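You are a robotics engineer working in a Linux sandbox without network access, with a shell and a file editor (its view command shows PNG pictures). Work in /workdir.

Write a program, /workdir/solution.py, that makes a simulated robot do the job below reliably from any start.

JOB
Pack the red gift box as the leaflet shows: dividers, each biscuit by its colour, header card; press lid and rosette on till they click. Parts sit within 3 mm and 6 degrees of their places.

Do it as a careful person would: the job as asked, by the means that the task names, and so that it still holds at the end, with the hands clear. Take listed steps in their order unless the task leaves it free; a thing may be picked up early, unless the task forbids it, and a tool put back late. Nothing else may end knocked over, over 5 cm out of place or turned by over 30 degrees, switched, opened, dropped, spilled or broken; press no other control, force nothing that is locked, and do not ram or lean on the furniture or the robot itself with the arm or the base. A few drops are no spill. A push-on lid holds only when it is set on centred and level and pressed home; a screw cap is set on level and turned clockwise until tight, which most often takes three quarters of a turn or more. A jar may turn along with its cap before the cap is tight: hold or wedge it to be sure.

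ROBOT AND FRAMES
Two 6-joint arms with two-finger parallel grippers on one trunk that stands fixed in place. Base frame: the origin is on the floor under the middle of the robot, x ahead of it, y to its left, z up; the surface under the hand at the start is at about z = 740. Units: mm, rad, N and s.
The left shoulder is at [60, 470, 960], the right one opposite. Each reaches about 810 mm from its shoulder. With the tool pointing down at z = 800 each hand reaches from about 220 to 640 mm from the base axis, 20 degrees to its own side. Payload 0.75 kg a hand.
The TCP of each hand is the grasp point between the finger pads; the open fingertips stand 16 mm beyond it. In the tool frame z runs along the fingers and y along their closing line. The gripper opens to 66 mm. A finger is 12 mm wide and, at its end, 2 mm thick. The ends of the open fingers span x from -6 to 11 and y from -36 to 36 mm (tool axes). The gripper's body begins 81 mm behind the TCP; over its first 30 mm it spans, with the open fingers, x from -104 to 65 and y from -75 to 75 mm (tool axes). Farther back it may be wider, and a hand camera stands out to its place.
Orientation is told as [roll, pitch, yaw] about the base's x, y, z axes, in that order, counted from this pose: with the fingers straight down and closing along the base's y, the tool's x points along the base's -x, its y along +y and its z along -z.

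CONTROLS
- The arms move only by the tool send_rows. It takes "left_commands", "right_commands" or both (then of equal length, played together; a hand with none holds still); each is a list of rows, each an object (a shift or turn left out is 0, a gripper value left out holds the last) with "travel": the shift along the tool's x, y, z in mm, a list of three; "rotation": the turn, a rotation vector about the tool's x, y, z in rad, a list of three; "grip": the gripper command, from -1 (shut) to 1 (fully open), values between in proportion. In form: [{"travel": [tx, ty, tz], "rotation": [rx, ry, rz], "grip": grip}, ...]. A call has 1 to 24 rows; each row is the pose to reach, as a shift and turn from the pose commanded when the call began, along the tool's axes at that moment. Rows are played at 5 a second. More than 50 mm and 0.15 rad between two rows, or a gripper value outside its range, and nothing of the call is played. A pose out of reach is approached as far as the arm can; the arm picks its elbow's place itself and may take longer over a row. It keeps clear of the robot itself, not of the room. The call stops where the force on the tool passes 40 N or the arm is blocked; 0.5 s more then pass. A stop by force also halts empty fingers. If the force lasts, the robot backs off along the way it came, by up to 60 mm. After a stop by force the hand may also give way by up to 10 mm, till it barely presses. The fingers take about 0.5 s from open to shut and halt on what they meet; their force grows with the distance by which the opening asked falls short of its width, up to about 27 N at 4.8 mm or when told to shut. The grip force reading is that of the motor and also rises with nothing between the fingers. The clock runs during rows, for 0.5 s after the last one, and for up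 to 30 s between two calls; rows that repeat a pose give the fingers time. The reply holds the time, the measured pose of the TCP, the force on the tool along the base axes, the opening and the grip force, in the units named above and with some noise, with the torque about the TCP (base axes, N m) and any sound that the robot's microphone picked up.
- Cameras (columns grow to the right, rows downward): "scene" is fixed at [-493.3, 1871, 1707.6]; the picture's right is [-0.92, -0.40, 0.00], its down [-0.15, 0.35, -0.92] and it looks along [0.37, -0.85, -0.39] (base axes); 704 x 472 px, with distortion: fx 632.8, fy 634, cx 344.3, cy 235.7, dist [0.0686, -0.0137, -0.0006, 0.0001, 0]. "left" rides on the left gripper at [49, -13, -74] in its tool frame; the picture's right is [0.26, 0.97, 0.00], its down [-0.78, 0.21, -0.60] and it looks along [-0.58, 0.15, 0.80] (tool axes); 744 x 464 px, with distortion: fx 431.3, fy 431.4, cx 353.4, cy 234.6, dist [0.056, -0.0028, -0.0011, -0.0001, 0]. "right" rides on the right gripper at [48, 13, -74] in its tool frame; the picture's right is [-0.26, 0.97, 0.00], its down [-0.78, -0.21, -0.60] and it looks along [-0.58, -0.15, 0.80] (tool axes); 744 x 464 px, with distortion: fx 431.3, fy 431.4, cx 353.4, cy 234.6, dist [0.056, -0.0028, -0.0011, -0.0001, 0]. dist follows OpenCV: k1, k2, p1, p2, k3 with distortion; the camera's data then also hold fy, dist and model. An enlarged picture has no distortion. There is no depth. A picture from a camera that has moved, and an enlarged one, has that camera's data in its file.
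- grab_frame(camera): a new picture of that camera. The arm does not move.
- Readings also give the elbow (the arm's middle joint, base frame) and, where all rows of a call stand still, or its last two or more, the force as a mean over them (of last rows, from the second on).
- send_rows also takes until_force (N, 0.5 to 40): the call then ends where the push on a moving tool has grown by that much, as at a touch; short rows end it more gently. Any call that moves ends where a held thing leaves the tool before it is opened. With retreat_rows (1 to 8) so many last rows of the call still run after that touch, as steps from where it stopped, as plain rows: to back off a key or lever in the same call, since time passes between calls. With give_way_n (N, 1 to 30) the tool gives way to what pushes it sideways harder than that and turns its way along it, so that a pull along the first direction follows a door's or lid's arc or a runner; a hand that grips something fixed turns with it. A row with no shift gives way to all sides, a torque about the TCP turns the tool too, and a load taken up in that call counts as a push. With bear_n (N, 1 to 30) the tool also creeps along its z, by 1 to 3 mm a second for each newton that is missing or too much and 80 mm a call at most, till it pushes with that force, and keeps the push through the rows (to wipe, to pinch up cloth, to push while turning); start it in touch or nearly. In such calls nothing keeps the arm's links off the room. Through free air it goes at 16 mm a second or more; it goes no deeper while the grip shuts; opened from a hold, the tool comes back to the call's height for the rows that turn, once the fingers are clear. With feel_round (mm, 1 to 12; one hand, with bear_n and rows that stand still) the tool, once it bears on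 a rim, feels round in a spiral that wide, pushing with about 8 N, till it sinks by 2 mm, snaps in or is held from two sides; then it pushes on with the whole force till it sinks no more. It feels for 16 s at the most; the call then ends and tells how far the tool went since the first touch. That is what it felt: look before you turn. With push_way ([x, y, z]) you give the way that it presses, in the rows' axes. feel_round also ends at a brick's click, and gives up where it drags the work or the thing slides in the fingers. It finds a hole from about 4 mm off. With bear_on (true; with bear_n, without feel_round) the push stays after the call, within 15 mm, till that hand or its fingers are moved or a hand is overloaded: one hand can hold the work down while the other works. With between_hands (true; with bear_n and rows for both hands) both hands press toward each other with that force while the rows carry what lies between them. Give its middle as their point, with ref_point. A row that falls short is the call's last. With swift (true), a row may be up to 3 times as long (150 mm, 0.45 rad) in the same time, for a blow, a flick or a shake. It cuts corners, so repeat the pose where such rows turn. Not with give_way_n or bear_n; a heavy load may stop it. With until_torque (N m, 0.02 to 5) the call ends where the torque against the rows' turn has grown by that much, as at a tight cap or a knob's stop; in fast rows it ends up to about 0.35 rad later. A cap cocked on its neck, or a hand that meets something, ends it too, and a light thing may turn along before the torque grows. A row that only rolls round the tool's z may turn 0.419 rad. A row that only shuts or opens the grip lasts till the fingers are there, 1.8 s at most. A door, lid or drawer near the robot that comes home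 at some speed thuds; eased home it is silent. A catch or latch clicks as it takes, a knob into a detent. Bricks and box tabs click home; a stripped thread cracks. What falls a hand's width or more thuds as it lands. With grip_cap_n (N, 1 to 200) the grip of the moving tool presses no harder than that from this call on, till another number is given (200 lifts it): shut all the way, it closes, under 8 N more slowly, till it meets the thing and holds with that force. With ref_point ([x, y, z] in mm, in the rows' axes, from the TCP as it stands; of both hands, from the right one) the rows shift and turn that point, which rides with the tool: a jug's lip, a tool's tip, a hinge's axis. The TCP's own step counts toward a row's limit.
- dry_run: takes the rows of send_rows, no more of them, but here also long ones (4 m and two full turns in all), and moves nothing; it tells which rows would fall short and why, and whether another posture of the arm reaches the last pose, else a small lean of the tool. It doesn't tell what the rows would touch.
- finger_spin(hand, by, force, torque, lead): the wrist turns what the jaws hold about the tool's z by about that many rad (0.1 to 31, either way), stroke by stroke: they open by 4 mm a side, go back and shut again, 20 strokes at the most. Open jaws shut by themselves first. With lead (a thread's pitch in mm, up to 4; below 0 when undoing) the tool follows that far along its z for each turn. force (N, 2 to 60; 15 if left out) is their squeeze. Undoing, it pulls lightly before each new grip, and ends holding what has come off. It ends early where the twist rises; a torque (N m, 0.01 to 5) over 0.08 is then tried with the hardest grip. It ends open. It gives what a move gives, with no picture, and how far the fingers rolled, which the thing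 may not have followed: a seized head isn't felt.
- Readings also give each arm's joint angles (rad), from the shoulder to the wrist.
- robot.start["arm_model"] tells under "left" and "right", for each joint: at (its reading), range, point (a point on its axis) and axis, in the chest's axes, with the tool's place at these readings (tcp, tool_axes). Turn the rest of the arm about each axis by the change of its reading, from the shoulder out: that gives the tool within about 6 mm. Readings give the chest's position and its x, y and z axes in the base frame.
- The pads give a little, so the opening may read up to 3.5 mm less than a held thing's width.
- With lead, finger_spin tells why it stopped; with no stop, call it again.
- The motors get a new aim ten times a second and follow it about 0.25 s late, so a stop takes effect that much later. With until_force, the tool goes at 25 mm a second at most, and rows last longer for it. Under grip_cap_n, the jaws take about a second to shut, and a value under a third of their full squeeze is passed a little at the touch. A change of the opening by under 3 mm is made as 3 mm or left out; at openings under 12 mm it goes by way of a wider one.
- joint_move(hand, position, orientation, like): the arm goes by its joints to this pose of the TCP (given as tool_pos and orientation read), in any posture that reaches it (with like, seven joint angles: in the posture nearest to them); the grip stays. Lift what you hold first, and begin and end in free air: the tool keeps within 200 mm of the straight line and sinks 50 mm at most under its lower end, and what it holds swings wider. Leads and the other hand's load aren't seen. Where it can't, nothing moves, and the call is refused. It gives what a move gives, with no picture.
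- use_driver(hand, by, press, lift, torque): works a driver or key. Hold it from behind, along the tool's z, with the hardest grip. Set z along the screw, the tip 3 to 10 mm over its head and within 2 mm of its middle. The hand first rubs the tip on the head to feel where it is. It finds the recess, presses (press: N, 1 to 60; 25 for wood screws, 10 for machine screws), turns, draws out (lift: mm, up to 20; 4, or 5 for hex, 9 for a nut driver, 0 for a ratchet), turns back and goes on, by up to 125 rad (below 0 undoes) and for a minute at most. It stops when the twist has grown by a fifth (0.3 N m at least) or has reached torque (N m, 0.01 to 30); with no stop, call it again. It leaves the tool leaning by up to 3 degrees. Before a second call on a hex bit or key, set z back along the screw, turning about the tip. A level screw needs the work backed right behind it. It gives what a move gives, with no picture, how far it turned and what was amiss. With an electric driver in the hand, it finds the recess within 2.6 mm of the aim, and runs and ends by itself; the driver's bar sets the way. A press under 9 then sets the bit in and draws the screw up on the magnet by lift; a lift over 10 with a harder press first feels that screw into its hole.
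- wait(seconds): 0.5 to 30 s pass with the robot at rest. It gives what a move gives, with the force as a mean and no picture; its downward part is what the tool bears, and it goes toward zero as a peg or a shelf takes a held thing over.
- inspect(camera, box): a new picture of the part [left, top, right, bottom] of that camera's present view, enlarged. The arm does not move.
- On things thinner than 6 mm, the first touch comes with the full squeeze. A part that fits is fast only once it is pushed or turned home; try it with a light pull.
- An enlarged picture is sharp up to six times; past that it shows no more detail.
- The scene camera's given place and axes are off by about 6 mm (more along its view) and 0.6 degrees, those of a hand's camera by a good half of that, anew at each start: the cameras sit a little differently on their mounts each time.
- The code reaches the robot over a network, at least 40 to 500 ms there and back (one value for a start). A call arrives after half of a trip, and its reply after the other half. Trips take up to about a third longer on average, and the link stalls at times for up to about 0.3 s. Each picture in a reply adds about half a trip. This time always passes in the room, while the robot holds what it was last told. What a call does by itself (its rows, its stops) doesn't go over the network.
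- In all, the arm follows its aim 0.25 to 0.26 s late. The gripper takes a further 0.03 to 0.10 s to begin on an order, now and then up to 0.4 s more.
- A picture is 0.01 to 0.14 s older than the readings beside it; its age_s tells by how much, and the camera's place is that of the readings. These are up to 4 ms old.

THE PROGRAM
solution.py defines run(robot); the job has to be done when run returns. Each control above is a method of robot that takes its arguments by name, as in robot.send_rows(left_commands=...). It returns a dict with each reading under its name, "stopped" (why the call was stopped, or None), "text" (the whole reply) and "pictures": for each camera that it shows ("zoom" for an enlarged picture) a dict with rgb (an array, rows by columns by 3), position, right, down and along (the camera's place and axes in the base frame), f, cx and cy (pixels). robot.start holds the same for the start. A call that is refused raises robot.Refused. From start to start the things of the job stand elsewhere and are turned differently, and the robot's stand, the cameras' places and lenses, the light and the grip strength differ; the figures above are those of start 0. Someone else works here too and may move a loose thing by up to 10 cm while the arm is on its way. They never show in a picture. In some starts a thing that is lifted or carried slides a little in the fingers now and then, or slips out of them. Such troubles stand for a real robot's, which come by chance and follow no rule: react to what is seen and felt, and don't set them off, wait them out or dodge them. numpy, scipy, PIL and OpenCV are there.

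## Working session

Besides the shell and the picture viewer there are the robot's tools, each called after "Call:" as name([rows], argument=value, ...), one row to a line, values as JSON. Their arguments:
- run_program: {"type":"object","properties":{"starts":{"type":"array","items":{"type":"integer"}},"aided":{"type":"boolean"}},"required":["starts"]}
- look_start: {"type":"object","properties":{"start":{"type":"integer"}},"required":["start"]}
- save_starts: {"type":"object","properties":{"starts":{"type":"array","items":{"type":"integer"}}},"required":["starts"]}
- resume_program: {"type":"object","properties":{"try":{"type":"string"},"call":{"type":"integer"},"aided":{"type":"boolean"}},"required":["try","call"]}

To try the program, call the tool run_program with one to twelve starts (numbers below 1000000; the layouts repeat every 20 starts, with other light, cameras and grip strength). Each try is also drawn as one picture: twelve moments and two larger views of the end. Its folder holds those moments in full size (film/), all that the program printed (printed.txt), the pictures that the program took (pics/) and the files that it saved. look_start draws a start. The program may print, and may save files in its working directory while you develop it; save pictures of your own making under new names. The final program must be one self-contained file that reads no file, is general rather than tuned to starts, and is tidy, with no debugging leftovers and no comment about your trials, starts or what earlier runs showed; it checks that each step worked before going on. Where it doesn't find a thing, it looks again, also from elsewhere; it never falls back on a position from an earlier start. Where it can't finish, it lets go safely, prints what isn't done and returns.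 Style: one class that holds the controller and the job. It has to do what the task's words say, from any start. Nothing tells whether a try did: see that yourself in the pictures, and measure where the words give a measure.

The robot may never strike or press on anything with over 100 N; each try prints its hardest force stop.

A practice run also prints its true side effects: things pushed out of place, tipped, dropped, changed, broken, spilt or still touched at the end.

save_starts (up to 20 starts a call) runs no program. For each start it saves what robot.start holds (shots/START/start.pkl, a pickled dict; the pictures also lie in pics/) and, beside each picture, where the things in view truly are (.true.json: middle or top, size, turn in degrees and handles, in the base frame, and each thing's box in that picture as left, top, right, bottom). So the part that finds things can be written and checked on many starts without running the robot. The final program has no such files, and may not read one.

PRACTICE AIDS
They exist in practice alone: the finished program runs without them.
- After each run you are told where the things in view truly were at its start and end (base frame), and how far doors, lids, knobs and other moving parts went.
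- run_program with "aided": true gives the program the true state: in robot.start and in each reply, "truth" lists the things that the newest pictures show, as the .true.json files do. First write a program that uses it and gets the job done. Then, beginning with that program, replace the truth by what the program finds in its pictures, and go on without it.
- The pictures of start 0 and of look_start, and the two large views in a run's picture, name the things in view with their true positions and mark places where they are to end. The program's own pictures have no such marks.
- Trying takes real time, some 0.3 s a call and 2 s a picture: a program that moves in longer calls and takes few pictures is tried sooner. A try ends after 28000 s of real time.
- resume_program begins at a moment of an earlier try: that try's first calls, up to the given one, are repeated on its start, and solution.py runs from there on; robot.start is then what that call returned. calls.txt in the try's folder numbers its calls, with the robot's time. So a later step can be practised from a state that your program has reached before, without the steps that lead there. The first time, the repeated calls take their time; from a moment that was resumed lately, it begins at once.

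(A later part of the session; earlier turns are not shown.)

View /workdir/tmp/a.jpg

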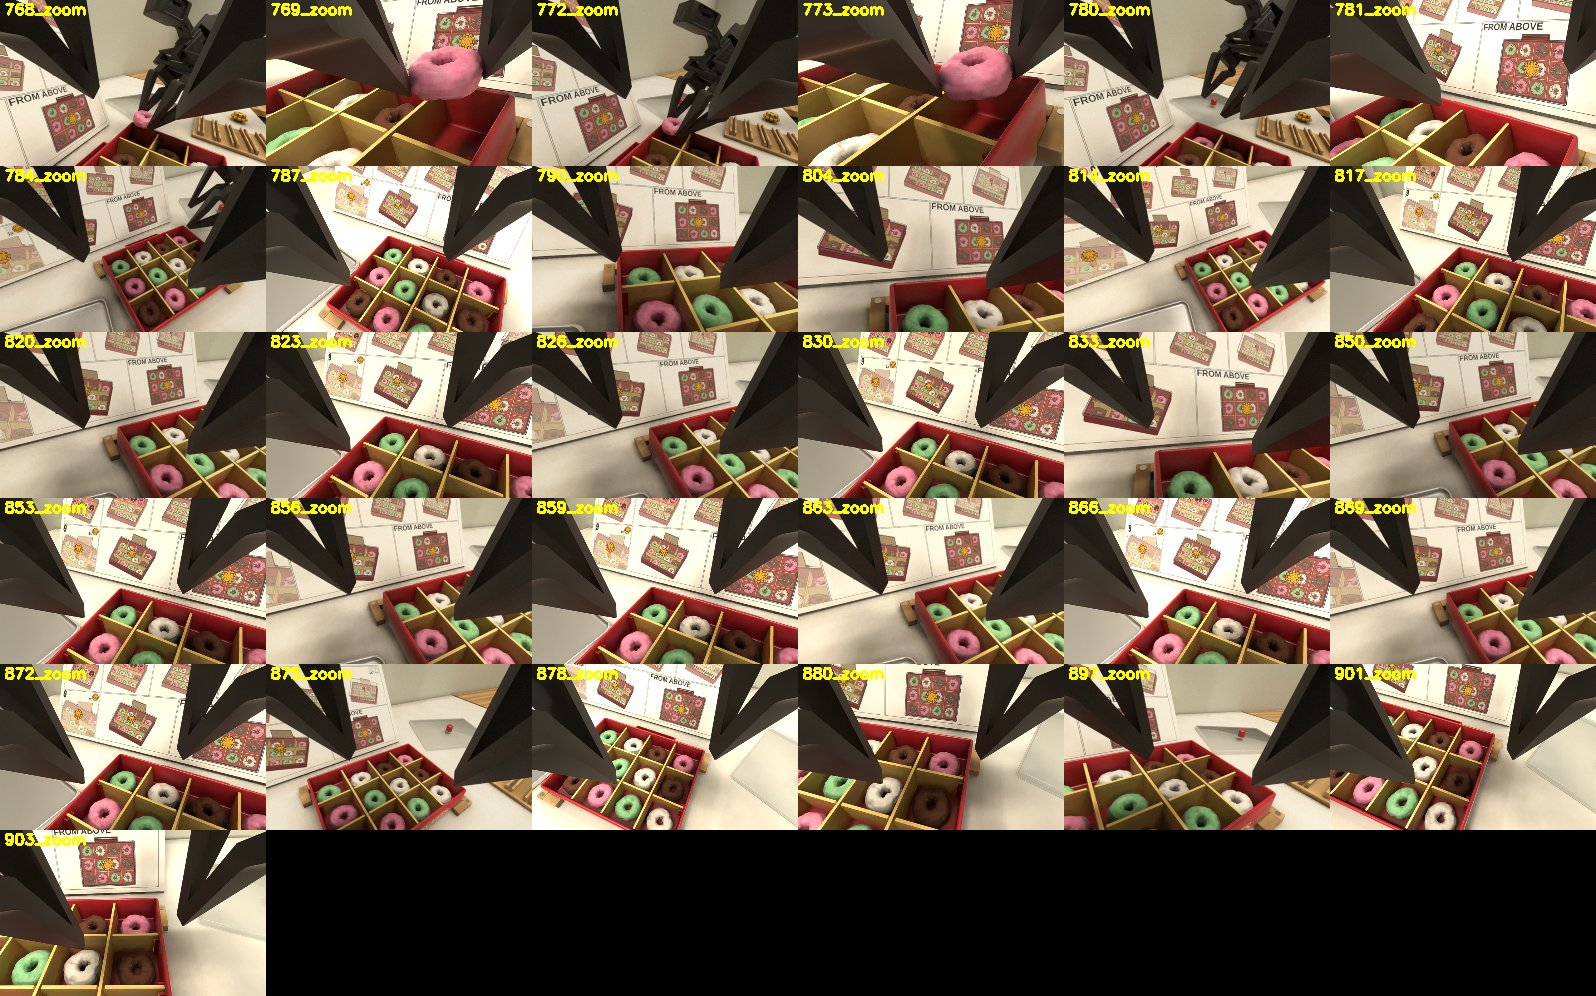

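```bash
cd /workdir; wc -l src/*.py solution.py; cat src/job3.py
```

```text
   136 src/arm.py
    83 src/geo.py
   457 src/job1.py
   144 src/job2.py
   481 src/job3.py
   130 src/job4.py
     4 src/job5.py
   391 src/things.py
   290 src/vis.py
  2116 solution.py
  4232 total

    # ------------------------------------------------------------ planning

    def effort(self, arm, tips, opening, blocks, others=None):
        """What speaks against working with the fingertips at this pose; infinite without reach or room.

        The other arm counts only where its joint angles are given.
        """
        tool, body = tips @ inverse(TIPS), hand_points(opening)
        low, high = (self.joints_for(arm, shifted(tool, rise * Z), SPARE / 2) for rise in (0, HOVER))
        if low is None or high is None:
            return np.inf
        room = clearance(carry(tool, body), blocks)
        if others is not None:
            wide = hand_points(FULL_OPENING)
            room = min(room, *(self.apart(arm, joints, wide, others) - 12 for joints in (low, high)))
        if room < 1.5:
            return np.inf
        stretch = 0.3 / (low[2] - arm.bend) ** 2 + 0.05 / (arm.limits[1, 1] - low[1])
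        tight = any(self.joints_for(arm, shifted(tool, rise * Z), SPARE) is None for rise in (0, HOVER))
        return (low[5] / 2.5) ** 2 + low[3] ** 2 + stretch + 3 * tight + 3 / room

    def plan(self, thing, source, target, arms, giver=None):
        """The easiest way for one of the arms to take a thing from one pose to another, or None.

        The giver's joint angles are those of the other arm, where that holds the thing at the source.
        """
        kind, blocks, plans = thing.kind, self.obstacles(thing), []
        packing = self.in_box(target)
        ends = ((target, kind.set if packing else kind.taken, kind.parting, kind.poised if packing else [pose()], None),
                (source, kind.taken, kind.opening, [pose()], giver))
        for arm, (grasp, cost) in itertools.product(arms, kind.offer if in_air(target) else kind.grasps):
            frames = []
            cost += sum(2 + 3 * (arm is failed.arm and grasp is failed.grasp) for failed in self.failures
                        if distance(failed.source, source) < 20)
            for frame, yaws, opening, poised, others in ends:
                options = [frame @ pose(axes=about(Z, yaw)) for yaw in yaws]
                efforts = [max(self.effort(arm, option @ each @ grasp, opening, blocks, others) for each in poised)
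                           for option in options]
                cost += min(efforts)
                if cost == np.inf:
                    break
                frames.append(options[np.argmin(efforts)])
            else:
                plans.append(Record(cost=cost, arm=arm, thing=thing, grasp=grasp, source=frames[1], meeting=None,
                                    place=inverse(self.box()) @ frames[0]))
        return cheapest(plans)

    def in_box(self, frame):
        over = np.all(np.abs(carry(inverse(self.box()), frame[:3, 3])[:2]) < np.add(BOX.half, (20, 0)))
        return over and not in_air(frame)

    # ------------------------------------------------------------ watching a part

    def corners(self, thing, frame=None):
        return carry(self.where(thing) if frame is None else frame, CORNERS * thing.kind.half)

    def observe(self, arm, kind, frame):
        """Turns the other hand's camera on a part that will have this pose; on a face, if the part is flat."""
        other, place = self.other(arm), carry(frame, (0 if kind is LID else 25) * Z)
        facing = place - other.base[:3, 3]
        if kind in FLAT:
            facing = frame[:3, 0] * np.sign(frame[:3, 0] @ facing)
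        azimuth = np.arctan2(facing[1], facing[0]) + (0.0, 0.3, -0.3)[len(self.failures) % 3]
        tool = self.vantage(other, place, 280 if kind is LID else 220, azimuth, 0.9, 0.33)
        if tool is None:
            raise RuntimeError(f"the {other.name} hand finds no place to watch from")
        away = np.max(np.abs(difference(tool, self.tool(other)) * (1, 1, 1, 200, 200, 200)))
        if away > (60 if kind is BISCUIT else 35):
            self.go(other, tool)

    def watch(self, thing, reaches, guesses=()):
        """Measures a thing at the box with both hands' cameras."""
        box = carry(self.box(), CORNERS * (*BOX.half, 0) + BOX.height * Z)
        points = np.vstack([box, self.corners(thing)])
        return self.sight(thing, [self.snap(arm, points) for arm in self.arms], reaches, guesses)

    def miss(self, thing, place):
        """Shift and turn of a thing from a place in the box's frame, in that place's axes."""
        return six_of(inverse(self.box() @ place) @ self.where(thing))

    def height(self, thing, place):
        """How far the highest corner of a thing stands over its place. Of the clear lid, only the knob is trusted."""
        if thing.kind is LID:
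            return self.miss(thing, place)[2]
        return np.max(self.corners(thing)[:, 2] - self.corners(thing, self.box() @ place)[:, 2])

    # ------------------------------------------------------------ taking and setting

    def descend(self, arm, goal, pace):
        """Slides the empty hand down, and backs off where it lands on something."""
        if not self.slide(arm, goal, pace) or difference(self.tool(arm), goal)[2] > 9:
            self.withdraw(arm)
            raise RuntimeError(f"the {arm.name} hand has landed on something")

    def close_on(self, plan):
        """Aims the plan's hand at the part by sight, and shuts it there. Tells whether the part was seen."""
        arm, thing, kind = plan.arm, plan.thing, plan.thing.kind

        def goal(rise=0.0):
            return shifted(self.where(thing) @ plan.grasp @ inverse(TIPS), rise * Z)

        self.open_wide(arm)
        self.go(arm, goal(HOVER))
        if kind is CARD:
            self.observe(arm, kind, self.where(thing))
        if thing.arm:
            self.attend_held(thing, 0.3)
        else:
            self.attend(thing, kind.loose)
        lookers, guesses = (self.arms, ALONG_STAND) if kind is CARD else ([arm], ())
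        if not self.sight(thing, [self.snap(each) for each in lookers], (12, 7, 3, 1.5, 1), guesses):
            return False
        self.set_opening(arm, kind.opening)
        above = kind.half[2] - plan.grasp[2, 3] + 4
        self.descend(arm, goal(above), 15.0)
        self.settle(arm, goal(above), 1.0, 2.5, 0.015)
        while True:
            self.descend(arm, goal(), 8.0)
            self.settle(arm, goal(), 0.6, 1.2, 0.008)
            self.set_opening(arm, 0.0, grip_cap_n=kind.squeeze)
            if kind is not BISCUIT or arm.gap > BISCUIT_GAP or not self.take_lower(thing):
                return True
            self.set_opening(arm, kind.opening)

    def take_lower(self, thing):
        """Takes a biscuit to lie on the table, not on the tray. Tells whether that is news."""
        height, thing.pose[2, 3] = thing.pose[2, 3], TABLE + BISCUIT.half[2]
        return height > thing.pose[2, 3] + 2

    def hold(self, plan):
        """Notes that the plan's hand has the part."""
        arm, thing = plan.arm, plan.thing
        held = inverse(self.tool(arm) @ TIPS) @ self.where(thing)
        thing.pose = pose(held[:3, 3] * (1, 0, 1), plan.grasp[:3, :3].T)
        thing.arm, thing.lodged, arm.held = arm, False, thing

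    def pick(self, plan):
        arm, thing = plan.arm, plan.thing
        thing.pose, thing.lodged, thing.packed = plan.source.copy(), thing.packed, False
        if thing.kind is BISCUIT and any(distance(failed.source, plan.source) < 20 for failed in self.failures):
            self.take_lower(thing)
        if not self.close_on(plan):
            self.lose(thing)
            raise RuntimeError(f"the {thing.kind.name} is not where it was")
        self.hold(plan)
        self.check_grip(arm)
        self.withdraw(arm)
        self.check_grip(arm)

    def hand_over(self, plan):
        """Passes the held part to the other hand at the plan's meeting place, and makes the plan that hand's."""
        giver, taker, thing = plan.arm, self.other(plan.arm), plan.thing
        self.go(giver, self.goal(giver, plan.meeting))
        self.observe(giver, thing.kind, self.where(thing))
        self.measure_held(giver)
        self.slide(giver, self.goal(giver, plan.meeting))
        second = self.plan(thing, self.where(thing), self.box() @ plan.place, [taker], giver.joints)
        if second is None:
            raise RuntimeError(f"the {taker.name} hand cannot get at the {thing.kind.name}")
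        thing.pose = inverse(self.tool(giver) @ TIPS) @ second.source
        if not (self.close_on(second) and self.grips(taker, thing.kind)):
            self.set_opening(taker, thing.kind.opening)
            self.withdraw(taker)
            raise RuntimeError(f"the {taker.name} hand has missed the {thing.kind.name}")
        self.hold(second)
        giver.held, plan.arm, plan.place, plan.meeting = None, taker, second.place, None
        self.set_opening(giver, 2 * thing.kind.opening)
        self.slide(giver, self.tool(giver) @ pose(-60 * Z))

    def grips(self, arm, kind):
        return max(kind.width - 7, 0.5) < arm.gap < kind.width + 4

    def check_grip(self, arm):
        thing = arm.held
        if not self.grips(arm, thing.kind):
            self.release(arm, thing.kind.opening)
            self.lose(thing)
            raise RuntimeError(f"the {thing.kind.name} is not between the fingers")

    def release(self, arm, opening):
        thing = arm.held
        thing.pose, thing.arm, arm.held = self.where(thing), None, None
        self.set_opening(arm, opening)

    def goal(self, arm, place, rise=0.0):
        """The tool's pose at which the held part stands this high over a place in the box's frame."""
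        return shifted(self.box() @ place @ inverse(TIPS @ arm.held.pose), rise * Z)

    def set_down(self, arm, place):
        """Sets the held part down outside the box."""
        thing = arm.held
        self.go(arm, self.goal(arm, place, HOVER))
        self.slide(arm, self.goal(arm, place, 25))
        self.settle(arm, self.goal(arm, place, 25), 1.0, 3.0, 0.01)
        self.check_grip(arm)
        self.slide(arm, self.goal(arm, place, 1.5), 8.0, free=False)
        self.release(arm, thing.kind.opening)
        self.withdraw(arm)
        thing.pose = self.box() @ place

    def measure_held(self, arm):
        """Finds how the part lies in the fingers, also where it has slid."""
        thing = arm.held
        thing.lodged = False
        self.check_grip(arm)
        self.attend_held(thing)
        guesses = SLIPS if thing.kind in FLAT else ()
        if thing.kind is LID:
            guesses = [six_of(thing.pose @ pose(axes=axes) @ inverse(thing.pose)) for axes in TWISTS] + PIVOTS
        if not self.watch(thing, (10, 6, 3, 1.5, 0.8), guesses):
            raise RuntimeError(f"the {thing.kind.name} is not seen in the hand")

    def line_up(self, arm, place):
        """Brings the held part to just over the mouth that it has to enter."""
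        rise = arm.held.kind.entry + 3
        self.measure_held(arm)
        self.slide(arm, self.goal(arm, place, rise), 6.0)
        self.settle(arm, self.goal(arm, place, rise), 1.0, 2.5, 0.008)
        self.attend_held(arm.held, 0.5)
        self.watch(arm.held, (4, 2, 1, 0.7))
        self.settle(arm, self.goal(arm, place, rise), 0.5, 2.5, 0.004)

    def sinks(self, arm, place, stage):
        """Lowers the held part by one stage, and once more with wider rocking if need be. Tells whether it went in."""
        thing, (rise, limit, *rocking) = arm.held, stage
        goal, thing.lodged = self.goal(arm, place, rise), rise <= 0
        if rise > 0 and thing.kind is not CARD:
            self.settle(arm, self.goal(arm, place, self.miss(thing, place)[2]), 0.7, 3.0, 0.008, 0.04, free=False)
        for push in (1, 2):
            shifts = [(self.box() @ place)[:3, :3] @ shift * push for shift in rocking]
            if not self.slide(arm, shifted(goal, -3 * (push - 1) * Z), 1.5 if shifts else 2.5, False, shifts):
                return False
            self.loosen_box()
            self.attend(thing, (1, 0.3, 1.5, 0.006, 0.04, 0.006))
            seen = self.watch(thing, (8, 4, 2, 1), PIVOTS) or thing.lodged
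            if not seen or np.any(np.abs(self.miss(thing, shifted(place, max(rise, 0) * Z))) > thing.kind.astray):
                return False
            if self.height(thing, place) < limit:
                return True
        return False

    def leave(self, arm, thing, place):
        """Takes the hand off a part that it has let go, and makes sure that the part sits in its place."""
        self.withdraw(arm)
        thing.pose, thing.packed = place, True
        self.loosen_box()
        self.open_wide(arm)
        self.attend(thing, thing.kind.seated)
        if not (self.watch(thing, (6, 3, 1.5, 0.8)) or self.examine([thing])):
            self.lose(thing)
            raise RuntimeError(f"the {thing.kind.name} is not seen in its place")

    def examine(self, things):
        """Measures packed things from above, with one hand after the other. Lists those that were seen.

        A biscuit in its cell seems a little nearer than it is, which is allowed for.
        """
        views, middle = [], np.mean([self.where(thing)[:3, 3] for thing in things], 0)
        for arm in self.arms:
            self.open_wide(arm)
            tool = self.vantage(arm, middle, 200 + 8 * len(things), self.bearing(arm, middle), 0.25, 0.42, alone=True)
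            if tool is not None:
                self.go(arm, tool)
                views.append(self.snap(arm))
                self.sight_box(views[-1], (4, 2, 1))

        def seen(thing):
            if thing.kind is not BISCUIT:
                self.attend(thing, thing.kind.seated)
                return self.sight(thing, views, (6, 3, 1.5, 0.8), RAISED)
            place = spot_hole(views, self.where(thing)[:3, 3])
            if place is not None:
                thing.pose = by_hole = pose(carry(inverse(self.box()), place), thing.pose[:3, :3])
                self.attend(thing, np.multiply(BISCUIT.seated, 0.2))
                self.sight(thing, views, (1.5, 0.8))
                thing.pose = shifted(blend(thing.pose, by_hole, 0.3), BISCUIT_BIAS)
            return place is not None
        return [thing for thing in things if views and seen(thing)]

    def touch(self, thing, point):
        """Brings the handier arm's shut fingers to just over a point on a thing. Gives the arm and its pose there."""
        blocks, over = self.obstacles(thing), pose(point + 3 * Z)
        choice = cheapest(Record(cost=2 * cost + self.effort(arm, over @ tips, 0.0, blocks), arm=arm, tips=tips)
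                          for arm in self.arms for tips, cost in TOUCHES)
        if choice.cost == np.inf:
            raise RuntimeError(f"no finger gets at the {thing.kind.name}")
        arm, tool = choice.arm, inverse(self.box()) @ pose(point) @ choice.tips @ inverse(TIPS)
        self.open_wide(arm)
        self.go(arm, shifted(self.box() @ tool, HOVER * Z))
        self.sight_box(self.snap(arm), (4, 2, 1))
        self.set_opening(arm, 0.0)
        self.slide(arm, shifted(self.box() @ tool, 4 * Z), 8.0)
        self.settle(arm, shifted(self.box() @ tool, 4 * Z), 1.0, 1.5, 0.05, 0.03)
        return arm, self.box() @ tool

    def stroke(self, thing, point, shift):
        """Lays the fingertips lightly on a point of a thing, and moves them sideways."""
        arm, tool = self.touch(thing, point)
        load = arm.load
        for depth in np.arange(0.0, 6.0, 1.2):
            self.slide(arm, shifted(tool, -depth * Z), 2.0, free=False)
            if arm.load > load + 1.8 and difference(self.tool(arm), tool)[2] > 1 - depth:
                break
        goal = shifted(self.tool(arm), shift - 2 * Z)
        for _ in range(3):
            if np.linalg.norm(difference(goal, self.tool(arm))[:2]) > 0.8:
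                self.slide(arm, goal, 1.0, free=False)
        self.withdraw(arm)
        self.loosen_box()

    def back_out(self, arm, place):
        self.withdraw(arm, HOVER - self.miss(arm.held, place)[2])
        self.loosen_box()

    def check_seat(self, arm, thing, place):
        """Takes the hand off a flat part, and makes sure that the part is down in its slot."""
        self.leave(arm, thing, place)
        if self.height(thing, place) > 3 and self.examine([thing]) and self.height(thing, place) > 3:
            raise RuntimeError(f"the {thing.kind.name} stands too high")
        thing.pose, self.focus = place, None

    def insert(self, arm, place):
        """Sets a divider into its slots."""
        thing, kind = arm.held, arm.held.kind
        self.go(arm, self.goal(arm, place, HOVER))
        self.observe(arm, kind, self.box() @ place)
        for _ in range(5):
            self.line_up(arm, place)
            if all(self.sinks(arm, place, stage) for stage in kind.stages):
                self.release(arm, kind.parting)
                return self.check_seat(arm, thing, place)
            self.back_out(arm, place)
        raise RuntimeError(f"the {kind.name} does not go in")

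    def way_in(self, arm, upright):
        """How far the held card has to lean for the arm to reach its pocket, and which corner goes in first."""
        blocks = self.obstacles(arm.held)

        def cost(lean, side):
            places = (cocked(leaned(upright, lean), side, angle, 0.0) for angle in (CARD_COCK, 0.0))
            efforts = (self.effort(arm, self.goal(arm, place) @ TIPS, 0.0, blocks) for place in places)
            return lean_cost(lean) + max(efforts)

        way = cheapest(Record(cost=cost(lean, side), lean=lean, side=side)
                       for lean in (*CARD_LEANS, CARD_LEANS[-1] + 0.08) for side in (1, -1))
        return way.lean, way.side

    def hook_in(self, arm, place, side):
        """Dips one corner of the card into the pocket and slides it against the pocket's end."""
        entering, against = (cocked(place, side, CARD_COCK, inset) for inset in (3.5, -1.0))
        self.go(arm, self.goal(arm, entering, HOVER))
        self.observe(arm, CARD, self.box() @ place)
        self.line_up(arm, entering)
        self.slide(arm, self.goal(arm, entering, CARD_HOOKED), 2.5, free=False)
        self.settle(arm, self.goal(arm, entering, CARD_HOOKED), 1.5, 2.5, 0.02, 0.03, free=False)
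        corner = 0, side * CARD.half[1], -CARD.half[2]
        now = carry(self.where(arm.held), corner)
        self.nudge(arm, now, (carry(self.box() @ against, corner) - now) * (1, 1, 0))

    def tuck(self, arm, place):
        """Sets the card into its pocket, corner first. Where it has to lean, it is stood up once its foot is in."""
        thing, upright = arm.held, leaned(place, np.arcsin(place[0, 2]))
        for _ in range(5):
            lean, side = self.way_in(arm, upright)
            self.hook_in(arm, leaned(upright, lean), side)
            place = cocked(leaned(upright, lean), side, 0.0, -1.3)
            if all(self.sinks(arm, place, stage) for stage in (CARD.stages[:1] if lean else CARD.stages)):
                tips = inverse(self.box()) @ self.goal(arm, upright, CARD_HOOKED - 2) @ TIPS
                self.release(arm, CARD.parting)
                if lean:
                    self.stand_up(arm, tips, lean)
                return self.check_seat(arm, thing, upright)
            self.back_out(arm, place)
        raise RuntimeError("the card does not go in")

    def stand_up(self, arm, tips, lean):
        """Pushes the leaning card upright with the near finger, so that it slides home.

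        The pose of the tips, in the box's frame, is that at which they would hold the upright card.
        """
        for more in np.arange(0, 0.5, 0.05):
            axes = about(Y, -lean - more) @ tips[:3, :3]
            goal = self.box() @ pose(tips[:3, 3] + (CARD.parting / 2 - 1) * X, axes) @ inverse(TIPS)
            if self.joints_for(arm, goal, SPARE) is not None:
                self.slide(arm, goal, 3.0, free=False)
                self.settle(arm, goal, 1.0, 3.0, 0.03, 0.03, free=False)
                return

    def lower(self, arm, place):
        """Lets a biscuit down into its cell as far as the fingers have room, and lets it go."""
        thing, kind = arm.held, arm.held.kind
        self.go(arm, self.goal(arm, place, HOVER))
        self.observe(arm, kind, self.box() @ place)
        self.measure_held(arm)
        fingers, blocks = hand_points(kind.parting), self.obstacles(thing)
        drop = next(rise for rise in range(40)
                    if rise == 39 or clearance(carry(self.goal(arm, place, rise - 1), fingers), blocks) > 1.5)
        self.slide(arm, self.goal(arm, place, kind.entry))
        self.settle(arm, self.goal(arm, place, kind.entry), 1.0, 3, 0.02, 0.03)
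        self.attend_held(thing, 0.5)
        self.watch(thing, (4, 2, 1, 0.7))
        for _ in range(4):
            self.slide(arm, self.goal(arm, place, drop), 6.0)
            if self.settle(arm, self.goal(arm, place, drop), 0.5, 2.5, 0.03, 0.03, free=False):
                break
            self.slide(arm, self.goal(arm, place, kind.entry), 6.0)
        else:
            raise RuntimeError("the biscuit cannot be held over its place")
        self.check_grip(arm)
        self.release(arm, kind.parting)
        self.leave(arm, thing, place)

    def centre_biscuits(self, steps):
        """Measures these steps' biscuits, and strokes each one that lies off its place towards it.

        A biscuit trails the fingertips by some slack, which is learnt from what each stroke leaves undone.
        """
        cells = [Record(thing=step.thing, place=step.place, way=np.zeros(3), slack=BISCUIT_SLACK) for step in steps]

        def shift(cell):
            return (self.box() @ cell.place - self.where(cell.thing))[:3, 3] * (1, 1, 0)

        for play in BISCUIT_PLAYS:
            seen = [id(thing) for thing in self.examine([cell.thing for cell in cells])]
            cells = [cell for cell in cells if id(cell.thing) not in seen or np.linalg.norm(shift(cell)) > play]
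            if not cells:
                return
            for cell in cells:
                if id(cell.thing) in seen:
                    cell.slack = np.clip(cell.slack + 0.5 * shift(cell) @ cell.way, 0.0, 3.0)
                    cell.way, top = unit(shift(cell)), carry(self.where(cell.thing), BISCUIT.half[2] * Z)
                    self.attempt(self.stroke, cell.thing, top, shift(cell) + cell.slack * cell.way)
                    cell.thing.pose = cell.place
        raise RuntimeError("a biscuit is not seen to lie in its place")

    def press(self, arm, tool):
        """Pushes straight down at this pose, harder and harder, till something clicks, and eases off again.

        Each joint is commanded on by as much as it gives under the push, so that the fingertips stay where they are.
        """
        clicks, joints, force = self.clicks, self.joints_for(arm, tool), 0.0
        joints = arm.joints if joints is None else joints
        give = point_jacobian(arm, joints, tool[:3, :3] @ TIPS[:3, 3]).T @ -Z / STIFFNESS
        lead = np.where(give > 0, *arm.lead) * (np.abs(give) > 0.3 * np.abs(give).max())
        rest = joints + sag(arm, joints)
        while self.clicks == clicks and max(force, arm.load) < HARDEST_PUSH:
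            if not self.play(arm, [rest + lead + (force + more) * give for more in (1, 2, 3, 3, 3)]):
                return
            force += 3
        self.play(arm, [rest + share * (lead + force * give) for share in np.linspace(1, 0, 8)])

    def press_on(self, arm, place):
        """Sets the lid or the rosette on and presses it home; the rosette, which slides in a grip, on its top."""
        thing, kind, clicks = arm.held, arm.held.kind, self.clicks
        self.go(arm, self.goal(arm, place, HOVER))
        self.observe(arm, kind, self.box() @ place)
        self.slide(arm, self.goal(arm, place, kind.entry + 10))
        for _ in range(5):
            self.line_up(arm, place)
            sunk = all(self.sinks(arm, place, stage) for stage in kind.stages)
            if sunk and kind is LID and self.clicks == clicks:
                self.press(arm, self.tool(arm))
            if self.clicks > clicks or sunk and kind is ROSETTE:
                break
            self.withdraw(arm, kind.entry + 10)
            self.loosen_box()
        else:
            raise RuntimeError(f"the {kind.name} does not go on")
        self.release(arm, kind.parting)
        self.leave(arm, thing, place)
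        for _ in range(3):
            if self.clicks == clicks:
                arm, tool = self.touch(thing, carry(self.box() @ place, (kind.half[2] + 2) * Z))
                tool = tool @ pose(-FINGER_CORNER * (tool[2, 0] < -0.1))
                self.slide(arm, tool, 2.0, free=False)
                self.press(arm, shifted(tool, -2 * Z))
                self.leave(arm, thing, place)
        if self.clicks == clicks:
            raise RuntimeError(f"the {kind.name} does not click home")
        thing.pose, self.focus = place, None
```

```bash
cd /workdir; cat src/job2.py
```

```text
    # ------------------------------------------------------------ finding the parts

    def where(self, thing, state=None):
        """A thing's pose. That of a held one is kept relative to the fingertips, that of a packed one to the box."""
        state = self.state if state is None else state
        change = twist(state[THING_STATE]) if thing is self.focus else np.eye(4)
        if thing.arm:
            return self.tool(thing.arm, state=state) @ TIPS @ change @ thing.pose
        return (self.box(state) if thing.packed else np.eye(4)) @ thing.pose @ change

    def attend(self, thing, spread):
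        """Takes a thing's pose into the belief, with this doubt about it."""
        self.focus = thing
        self.doubt[THING_STATE] = self.doubt[:, THING_STATE] = 0
        self.doubt[THING_STATE, THING_STATE] = np.diag(np.square(spread))

    def attend_held(self, thing, share=1.0):
        """Attends to a part that hangs freely in the fingers: they centre it, and lay a flat one into their plane."""
        normal = thing.pose[:3, 0]
        align = turn(np.cross(normal, Y) * np.sign(normal[1]) * (thing.kind in FLAT))
        thing.pose = pose(thing.pose[:3, 3] * (1, 0, 1), align @ thing.pose[:3, :3])
        self.attend(thing, np.multiply(thing.kind.gripped, (share, 1, share, 1, share, 1)))

    def outline(self, thing):
        """A thing's outline, without what walls and dividers hide and without yellow before yellow."""
        frame, walls = self.where(thing), self.walls()
        dividers = [block(self.where(other), np.add(other.kind.half, 2.0)) for other in self.things
                    if other is not thing and other.kind in DIVIDERS]

        def visible(eye):
            edges = thing.kind.outline(thing, eye)
            rays = carry(frame, eye), carry(frame, np.vstack([edge.points for edge in edges]))
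            hidden = crossed(*rays, walls, -3.0) | crossed(*rays, dividers, 200.0 if thing.kind in DIVIDERS else -3.0)
            for edge, part in zip(edges, np.split(hidden, np.cumsum([len(edge.points) for edge in edges]))):
                thin(edge, ~part)
            return edges
        return visible

    def sight(self, thing, views, reaches, guesses=()):
        """Corrects the belief by the outlines of a thing, the box and its fittings. Tells whether the thing was seen.

        The guesses are changes of the thing's pose that are tried where it is not seen as expected.
        Less is asked of the clear lid where it is watched over the box; while that hangs free, the best guess wins.
        """
        shown = [thing] + [other for other in self.things
                           if other is not thing and other.packed and other.kind in FITTINGS]
        plain = 0.6 if thing.kind is LID and len(views) > 1 else 1.0

        def layout(state):
            frames = [self.where(other, state) for other in shown] + [self.box(state)]
            cameras = [inverse(self.camera(view, state)) for view in views]
            return [(view, outline, into @ frame)
                    for outline, frame in zip(outlines, frames) for view, into in zip(views, cameras)]

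        best, most = None, 0
        for guess in (np.zeros(6), *guesses):
            self.state[THING_STATE] = guess
            outlines = [self.outline(other) for other in shown] + [box_outline]
            result = fit(layout, self.state, self.doubt, reaches)
            hits, expected = result.hits[:len(views)].sum(0), plain * result.expected[:len(views)].sum(0)
            seen = hits[0] >= max(15, 0.45 * expected[0]) and np.all(hits >= 0.35 * expected - 1.5)
            score = hits[0] * (0.77 if guess.any() else 1.0)
            if seen and result.strain < 70 and score > most:
                best, most = result, score
                if thing.kind is not LID or thing.lodged:
                    break
        self.state[THING_STATE] = 0
        if best:
            self.adopt(best)
        return best is not None

    def overlook(self, arm, place, swing=0.0, aside=0.45):
        """A picture from high over a place on the table, or None."""
        self.open_wide(arm)
        target, azimuth = np.r_[place[:2], TABLE + 20], self.bearing(arm, place) + swing
        tool = self.vantage(arm, target, 340, azimuth, aside - 0.15, aside, alone=True)
        if tool is None or self.route(arm, self.joints_for(arm, tool)) is None:
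            return None
        self.go(arm, tool)
        view = self.snap(arm)
        self.sight_box(view, (5, 2.5, 1))
        return view

    def spot(self, kind, views, area):
        """Things of a kind that lie loose in an area: on the table, but neither in the box nor on the leaflet."""
        taken = [block(self.box(), (*BOX.half, 100)), block(self.leaflet, (150, LEAFLET.half_width, 300), (140, 0, 0))]
        return [Record(kind=kind, colour=colour, pose=pose((*frame[:2, 3], TABLE + kind.rest), frame[:3, :3]),
                       arm=None, lodged=False, packed=False)
                for frame, colour in kind.spot(views, area, kind)
                if clearance(frame[:3, 3][None], taken) > 8 and frame[0, 3] > self.box()[0, 3] - WORKPLACE[0]]

    def note(self, views, area):
        """Notes the loose parts that these pictures show, in place of what was known to lie there."""
        views, found = [view for view in views if view is not None], []
        wanted = [kind for kind in KINDS if any(step.kind is kind and step.thing is None for step in self.steps)]
        kept = [thing for thing in self.things if thing.packed or thing.arm]
        loose = [thing for thing in self.things if not (thing.packed or thing.arm)]
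        for thing in [*(thing for kind in wanted if views for thing in self.spot(kind, views, area)), *loose]:
            if clearance(thing.pose[None, :3, 3], [block(other.pose, other.kind.half) for other in found]) > 12:
                found.append(thing)
        self.things, self.focus = kept + found, None

    def survey(self):
        """Looks over the whole table, each time from other sides."""
        swing, views, middle = (0.0, 0.35, -0.35, 0.7, -0.7)[self.surveys % 5], [], self.box()[:2, 3]
        self.surveys += 1
        for arm in self.arms:
            self.park(self.other(arm))
            for x, y, inward in SURVEY:
                views.append(self.overlook(arm, middle + (x, arm.side * y), swing - arm.side * inward))
        self.note(views, (middle, WORKPLACE))

    def candidates(self, step):
        return [thing for thing in self.things if thing.kind is step.kind and thing.colour == step.colour
                and not any(thing is other.thing for other in self.steps)]

    def all_found(self):
        names = [step.name for step in self.steps]
        return all(len(self.candidates(step)) >= names.count(step.name) for step in self.steps)

    def lose(self, thing):
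        """Forgets a thing that is not where it was believed to be; it will be looked for round there."""
        self.lost.append((thing, self.where(thing)[:2, 3]))
        self.things, self.focus = [other for other in self.things if other is not thing], None

    def landed(self, thing, place):
        """Tells whether a part that was lost there has fallen into a place of its own. Only a biscuit may stay so."""
        for step in self.steps:
            if step.thing is None and step.kind is thing.kind and step.colour == thing.colour \
                    and np.linalg.norm((self.box() @ step.place)[:2, 3] - place) < 40:
                thing.pose, thing.packed, thing.lodged = step.place, True, False
                if self.examine([thing]):
                    self.things.append(thing)
                    step.thing = thing if thing.kind is BISCUIT else None
                    return True
        return False

    def search(self):
        while self.lost:
            thing, place = self.lost.pop()
            if not self.landed(thing, place):
                arm = self.left if place[1] > 0 else self.right
                self.note([self.overlook(arm, place, swing) for swing in (0.7, 0.0, -0.7)], (place, (220, 220)))
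```

```bash
cd /workdir; cat src/job4.py src/job5.py
```

```text
    # ------------------------------------------------------------ the job

    def stopovers(self, kind):
        """Poses at which a part can go from one hand to the other: in the air for a divider, else on a bare spot."""
        if kind in FLAT:
            return [self.box() @ meeting for meeting in MEETINGS if kind in DIVIDERS]
        depth, swing = self.box()[0, 3] - 135, (0.6, 0.2, 0.9)[self.surveys % 3]
        views = [self.overlook(arm, (depth, arm.side * 60), arm.side * swing, 0.33) for arm in self.arms]
        spots = bare_spots([view for view in views if view], ((depth + 35, 0), (130, 220)), kind.half[0] + 9)
        blocks = self.obstacles()[1:]
        return [pose((*spot[:2], TABLE + kind.half[2])) for spot in spots
                if clearance(spot[None], blocks) > kind.half[0] + 15 and clearance(spot[None] + 70 * Z, blocks) > 40]

    def easiest(self, things, target, extra=0.0):
        plan = cheapest(self.plan(thing, self.where(thing), target, self.arms) for thing in things)
        if plan:
            plan.cost += extra
        return plan

    def relay(self, things, stopover, place):
        """A plan by which one hand brings a part to the stopover for the other to take it to the place; or None."""
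        first = self.easiest(things, stopover)
        if first is None:
            return None
        source = self.box() @ first.place
        giver = self.joints_for(first.arm, source @ first.grasp @ inverse(TIPS)) if in_air(stopover) else None
        second = self.plan(first.thing, source, self.box() @ place, [self.other(first.arm)], giver)
        if second is None:
            return None
        if in_air(stopover):
            first.meeting, first.place, first.cost = first.place, place, first.cost - first.thing.kind.offer[0][1]
        first.cost = max(first.cost, second.cost) + RELAY
        return first

    def choose(self, step):
        """The easiest plan that takes a loose part to the step's place, or on its way there; or None."""
        things = self.candidates(step)
        things = [thing for thing in things if thing.packed and distance(thing.pose, step.place) < 24] or things
        plan = cheapest(self.easiest(things, self.box() @ leaned(step.place, lean), lean_cost(lean))
                        for lean in (CARD_LEANS if step.kind is CARD else [0.0]))
        if things and (plan is None or plan.cost > EASY + (step.kind is not SHORT) * RELAY):
            relays = filter(None, (self.relay(things, stopover, step.place) for stopover in self.stopovers(step.kind)))
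            plan = cheapest([plan, *itertools.islice(relays, 9)])
        return plan

    def deliver(self, plan):
        """Sets the held part at the plan's place."""
        if plan.meeting is not None:
            self.hand_over(plan)
        if not self.in_box(self.box() @ plan.place):
            self.set_down(plan.arm, plan.place)
        elif plan.thing.kind in DIVIDERS:
            self.insert(plan.arm, plan.place)
        elif plan.thing.kind is BISCUIT:
            self.lower(plan.arm, plan.place)
        elif plan.thing.kind is CARD:
            self.tuck(plan.arm, plan.place)
        else:
            self.press_on(plan.arm, plan.place)

    def attempt(self, action, *arguments):
        """Tells whether the action went well."""
        try:
            action(*arguments)
            return True
        except (RuntimeError, self.robot.Refused) as trouble:
            print(f"Trouble: {trouble}")
            return False

    def carry_out(self, plan):
        """Tells whether the part got to the plan's place. One that cannot be set there is put back, unless flat."""
        thing = plan.thing
        if self.attempt(self.pick, plan) and self.attempt(self.deliver, plan):
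            return True
        for tries in range(1, 5):
            self.failures.append(plan)
            self.withdraw(plan.arm, 20.0)
            if not (thing.arm and self.attempt(self.check_grip, thing.arm)):
                return False
            if tries > 2 and thing.kind not in FLAT:
                self.set_down(thing.arm, inverse(self.box()) @ plan.source)
                return False
            if self.attempt(self.deliver, plan):
                return True
        if thing.arm:
            raise RuntimeError(f"the {thing.kind.name} could not be set down")
        return False

    def accomplish(self, step):
        for _ in range(10):
            self.search()
            if step.thing is not None:
                return
            plan = self.choose(step)
            if plan is None:
                self.survey()
            elif self.carry_out(plan) and distance(plan.place, step.place) < 15:
                step.thing = plan.thing
                return
        raise RuntimeError(f"no {step.name} could be brought to its place")

    def pack(self):
        self.prepare()
        while self.surveys < 3 and not self.all_found():
            self.survey()
        biscuits = [step for step in self.steps if step.kind is BISCUIT]
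        for step in self.steps:
            self.accomplish(step)
            if step is biscuits[-1]:
                for side in (1, -1):
                    self.attempt(self.centre_biscuits, [each for each in biscuits if side * each.place[1, 3] > 0])

    def let_go(self, arm):
        """Lowers what the hand holds till it touches, and opens the fingers."""
        rows = [{"travel": (-depth * self.tool(arm)[2, :3]).tolist()} for depth in np.linspace(5, 120, 24)]
        self.send(arm, rows, until_force=4)
        arm.stopped = True
        self.release(arm, arm.held.kind.opening)
        self.withdraw(arm)

    def work(self):
        """Does the job as far as it can be done, and takes the hands clear."""
        self.attempt(self.pack)
        for arm in self.arms:
            if arm.held:
                self.attempt(self.let_go, arm)
            self.attempt(self.park, arm)
        undone = [step.name for step in self.steps if step.thing is None]
        print("Not done: " + ", ".join(undone) if undone else "The box is packed.")


def run(robot):
    GiftBoxPacker(robot).work()
```

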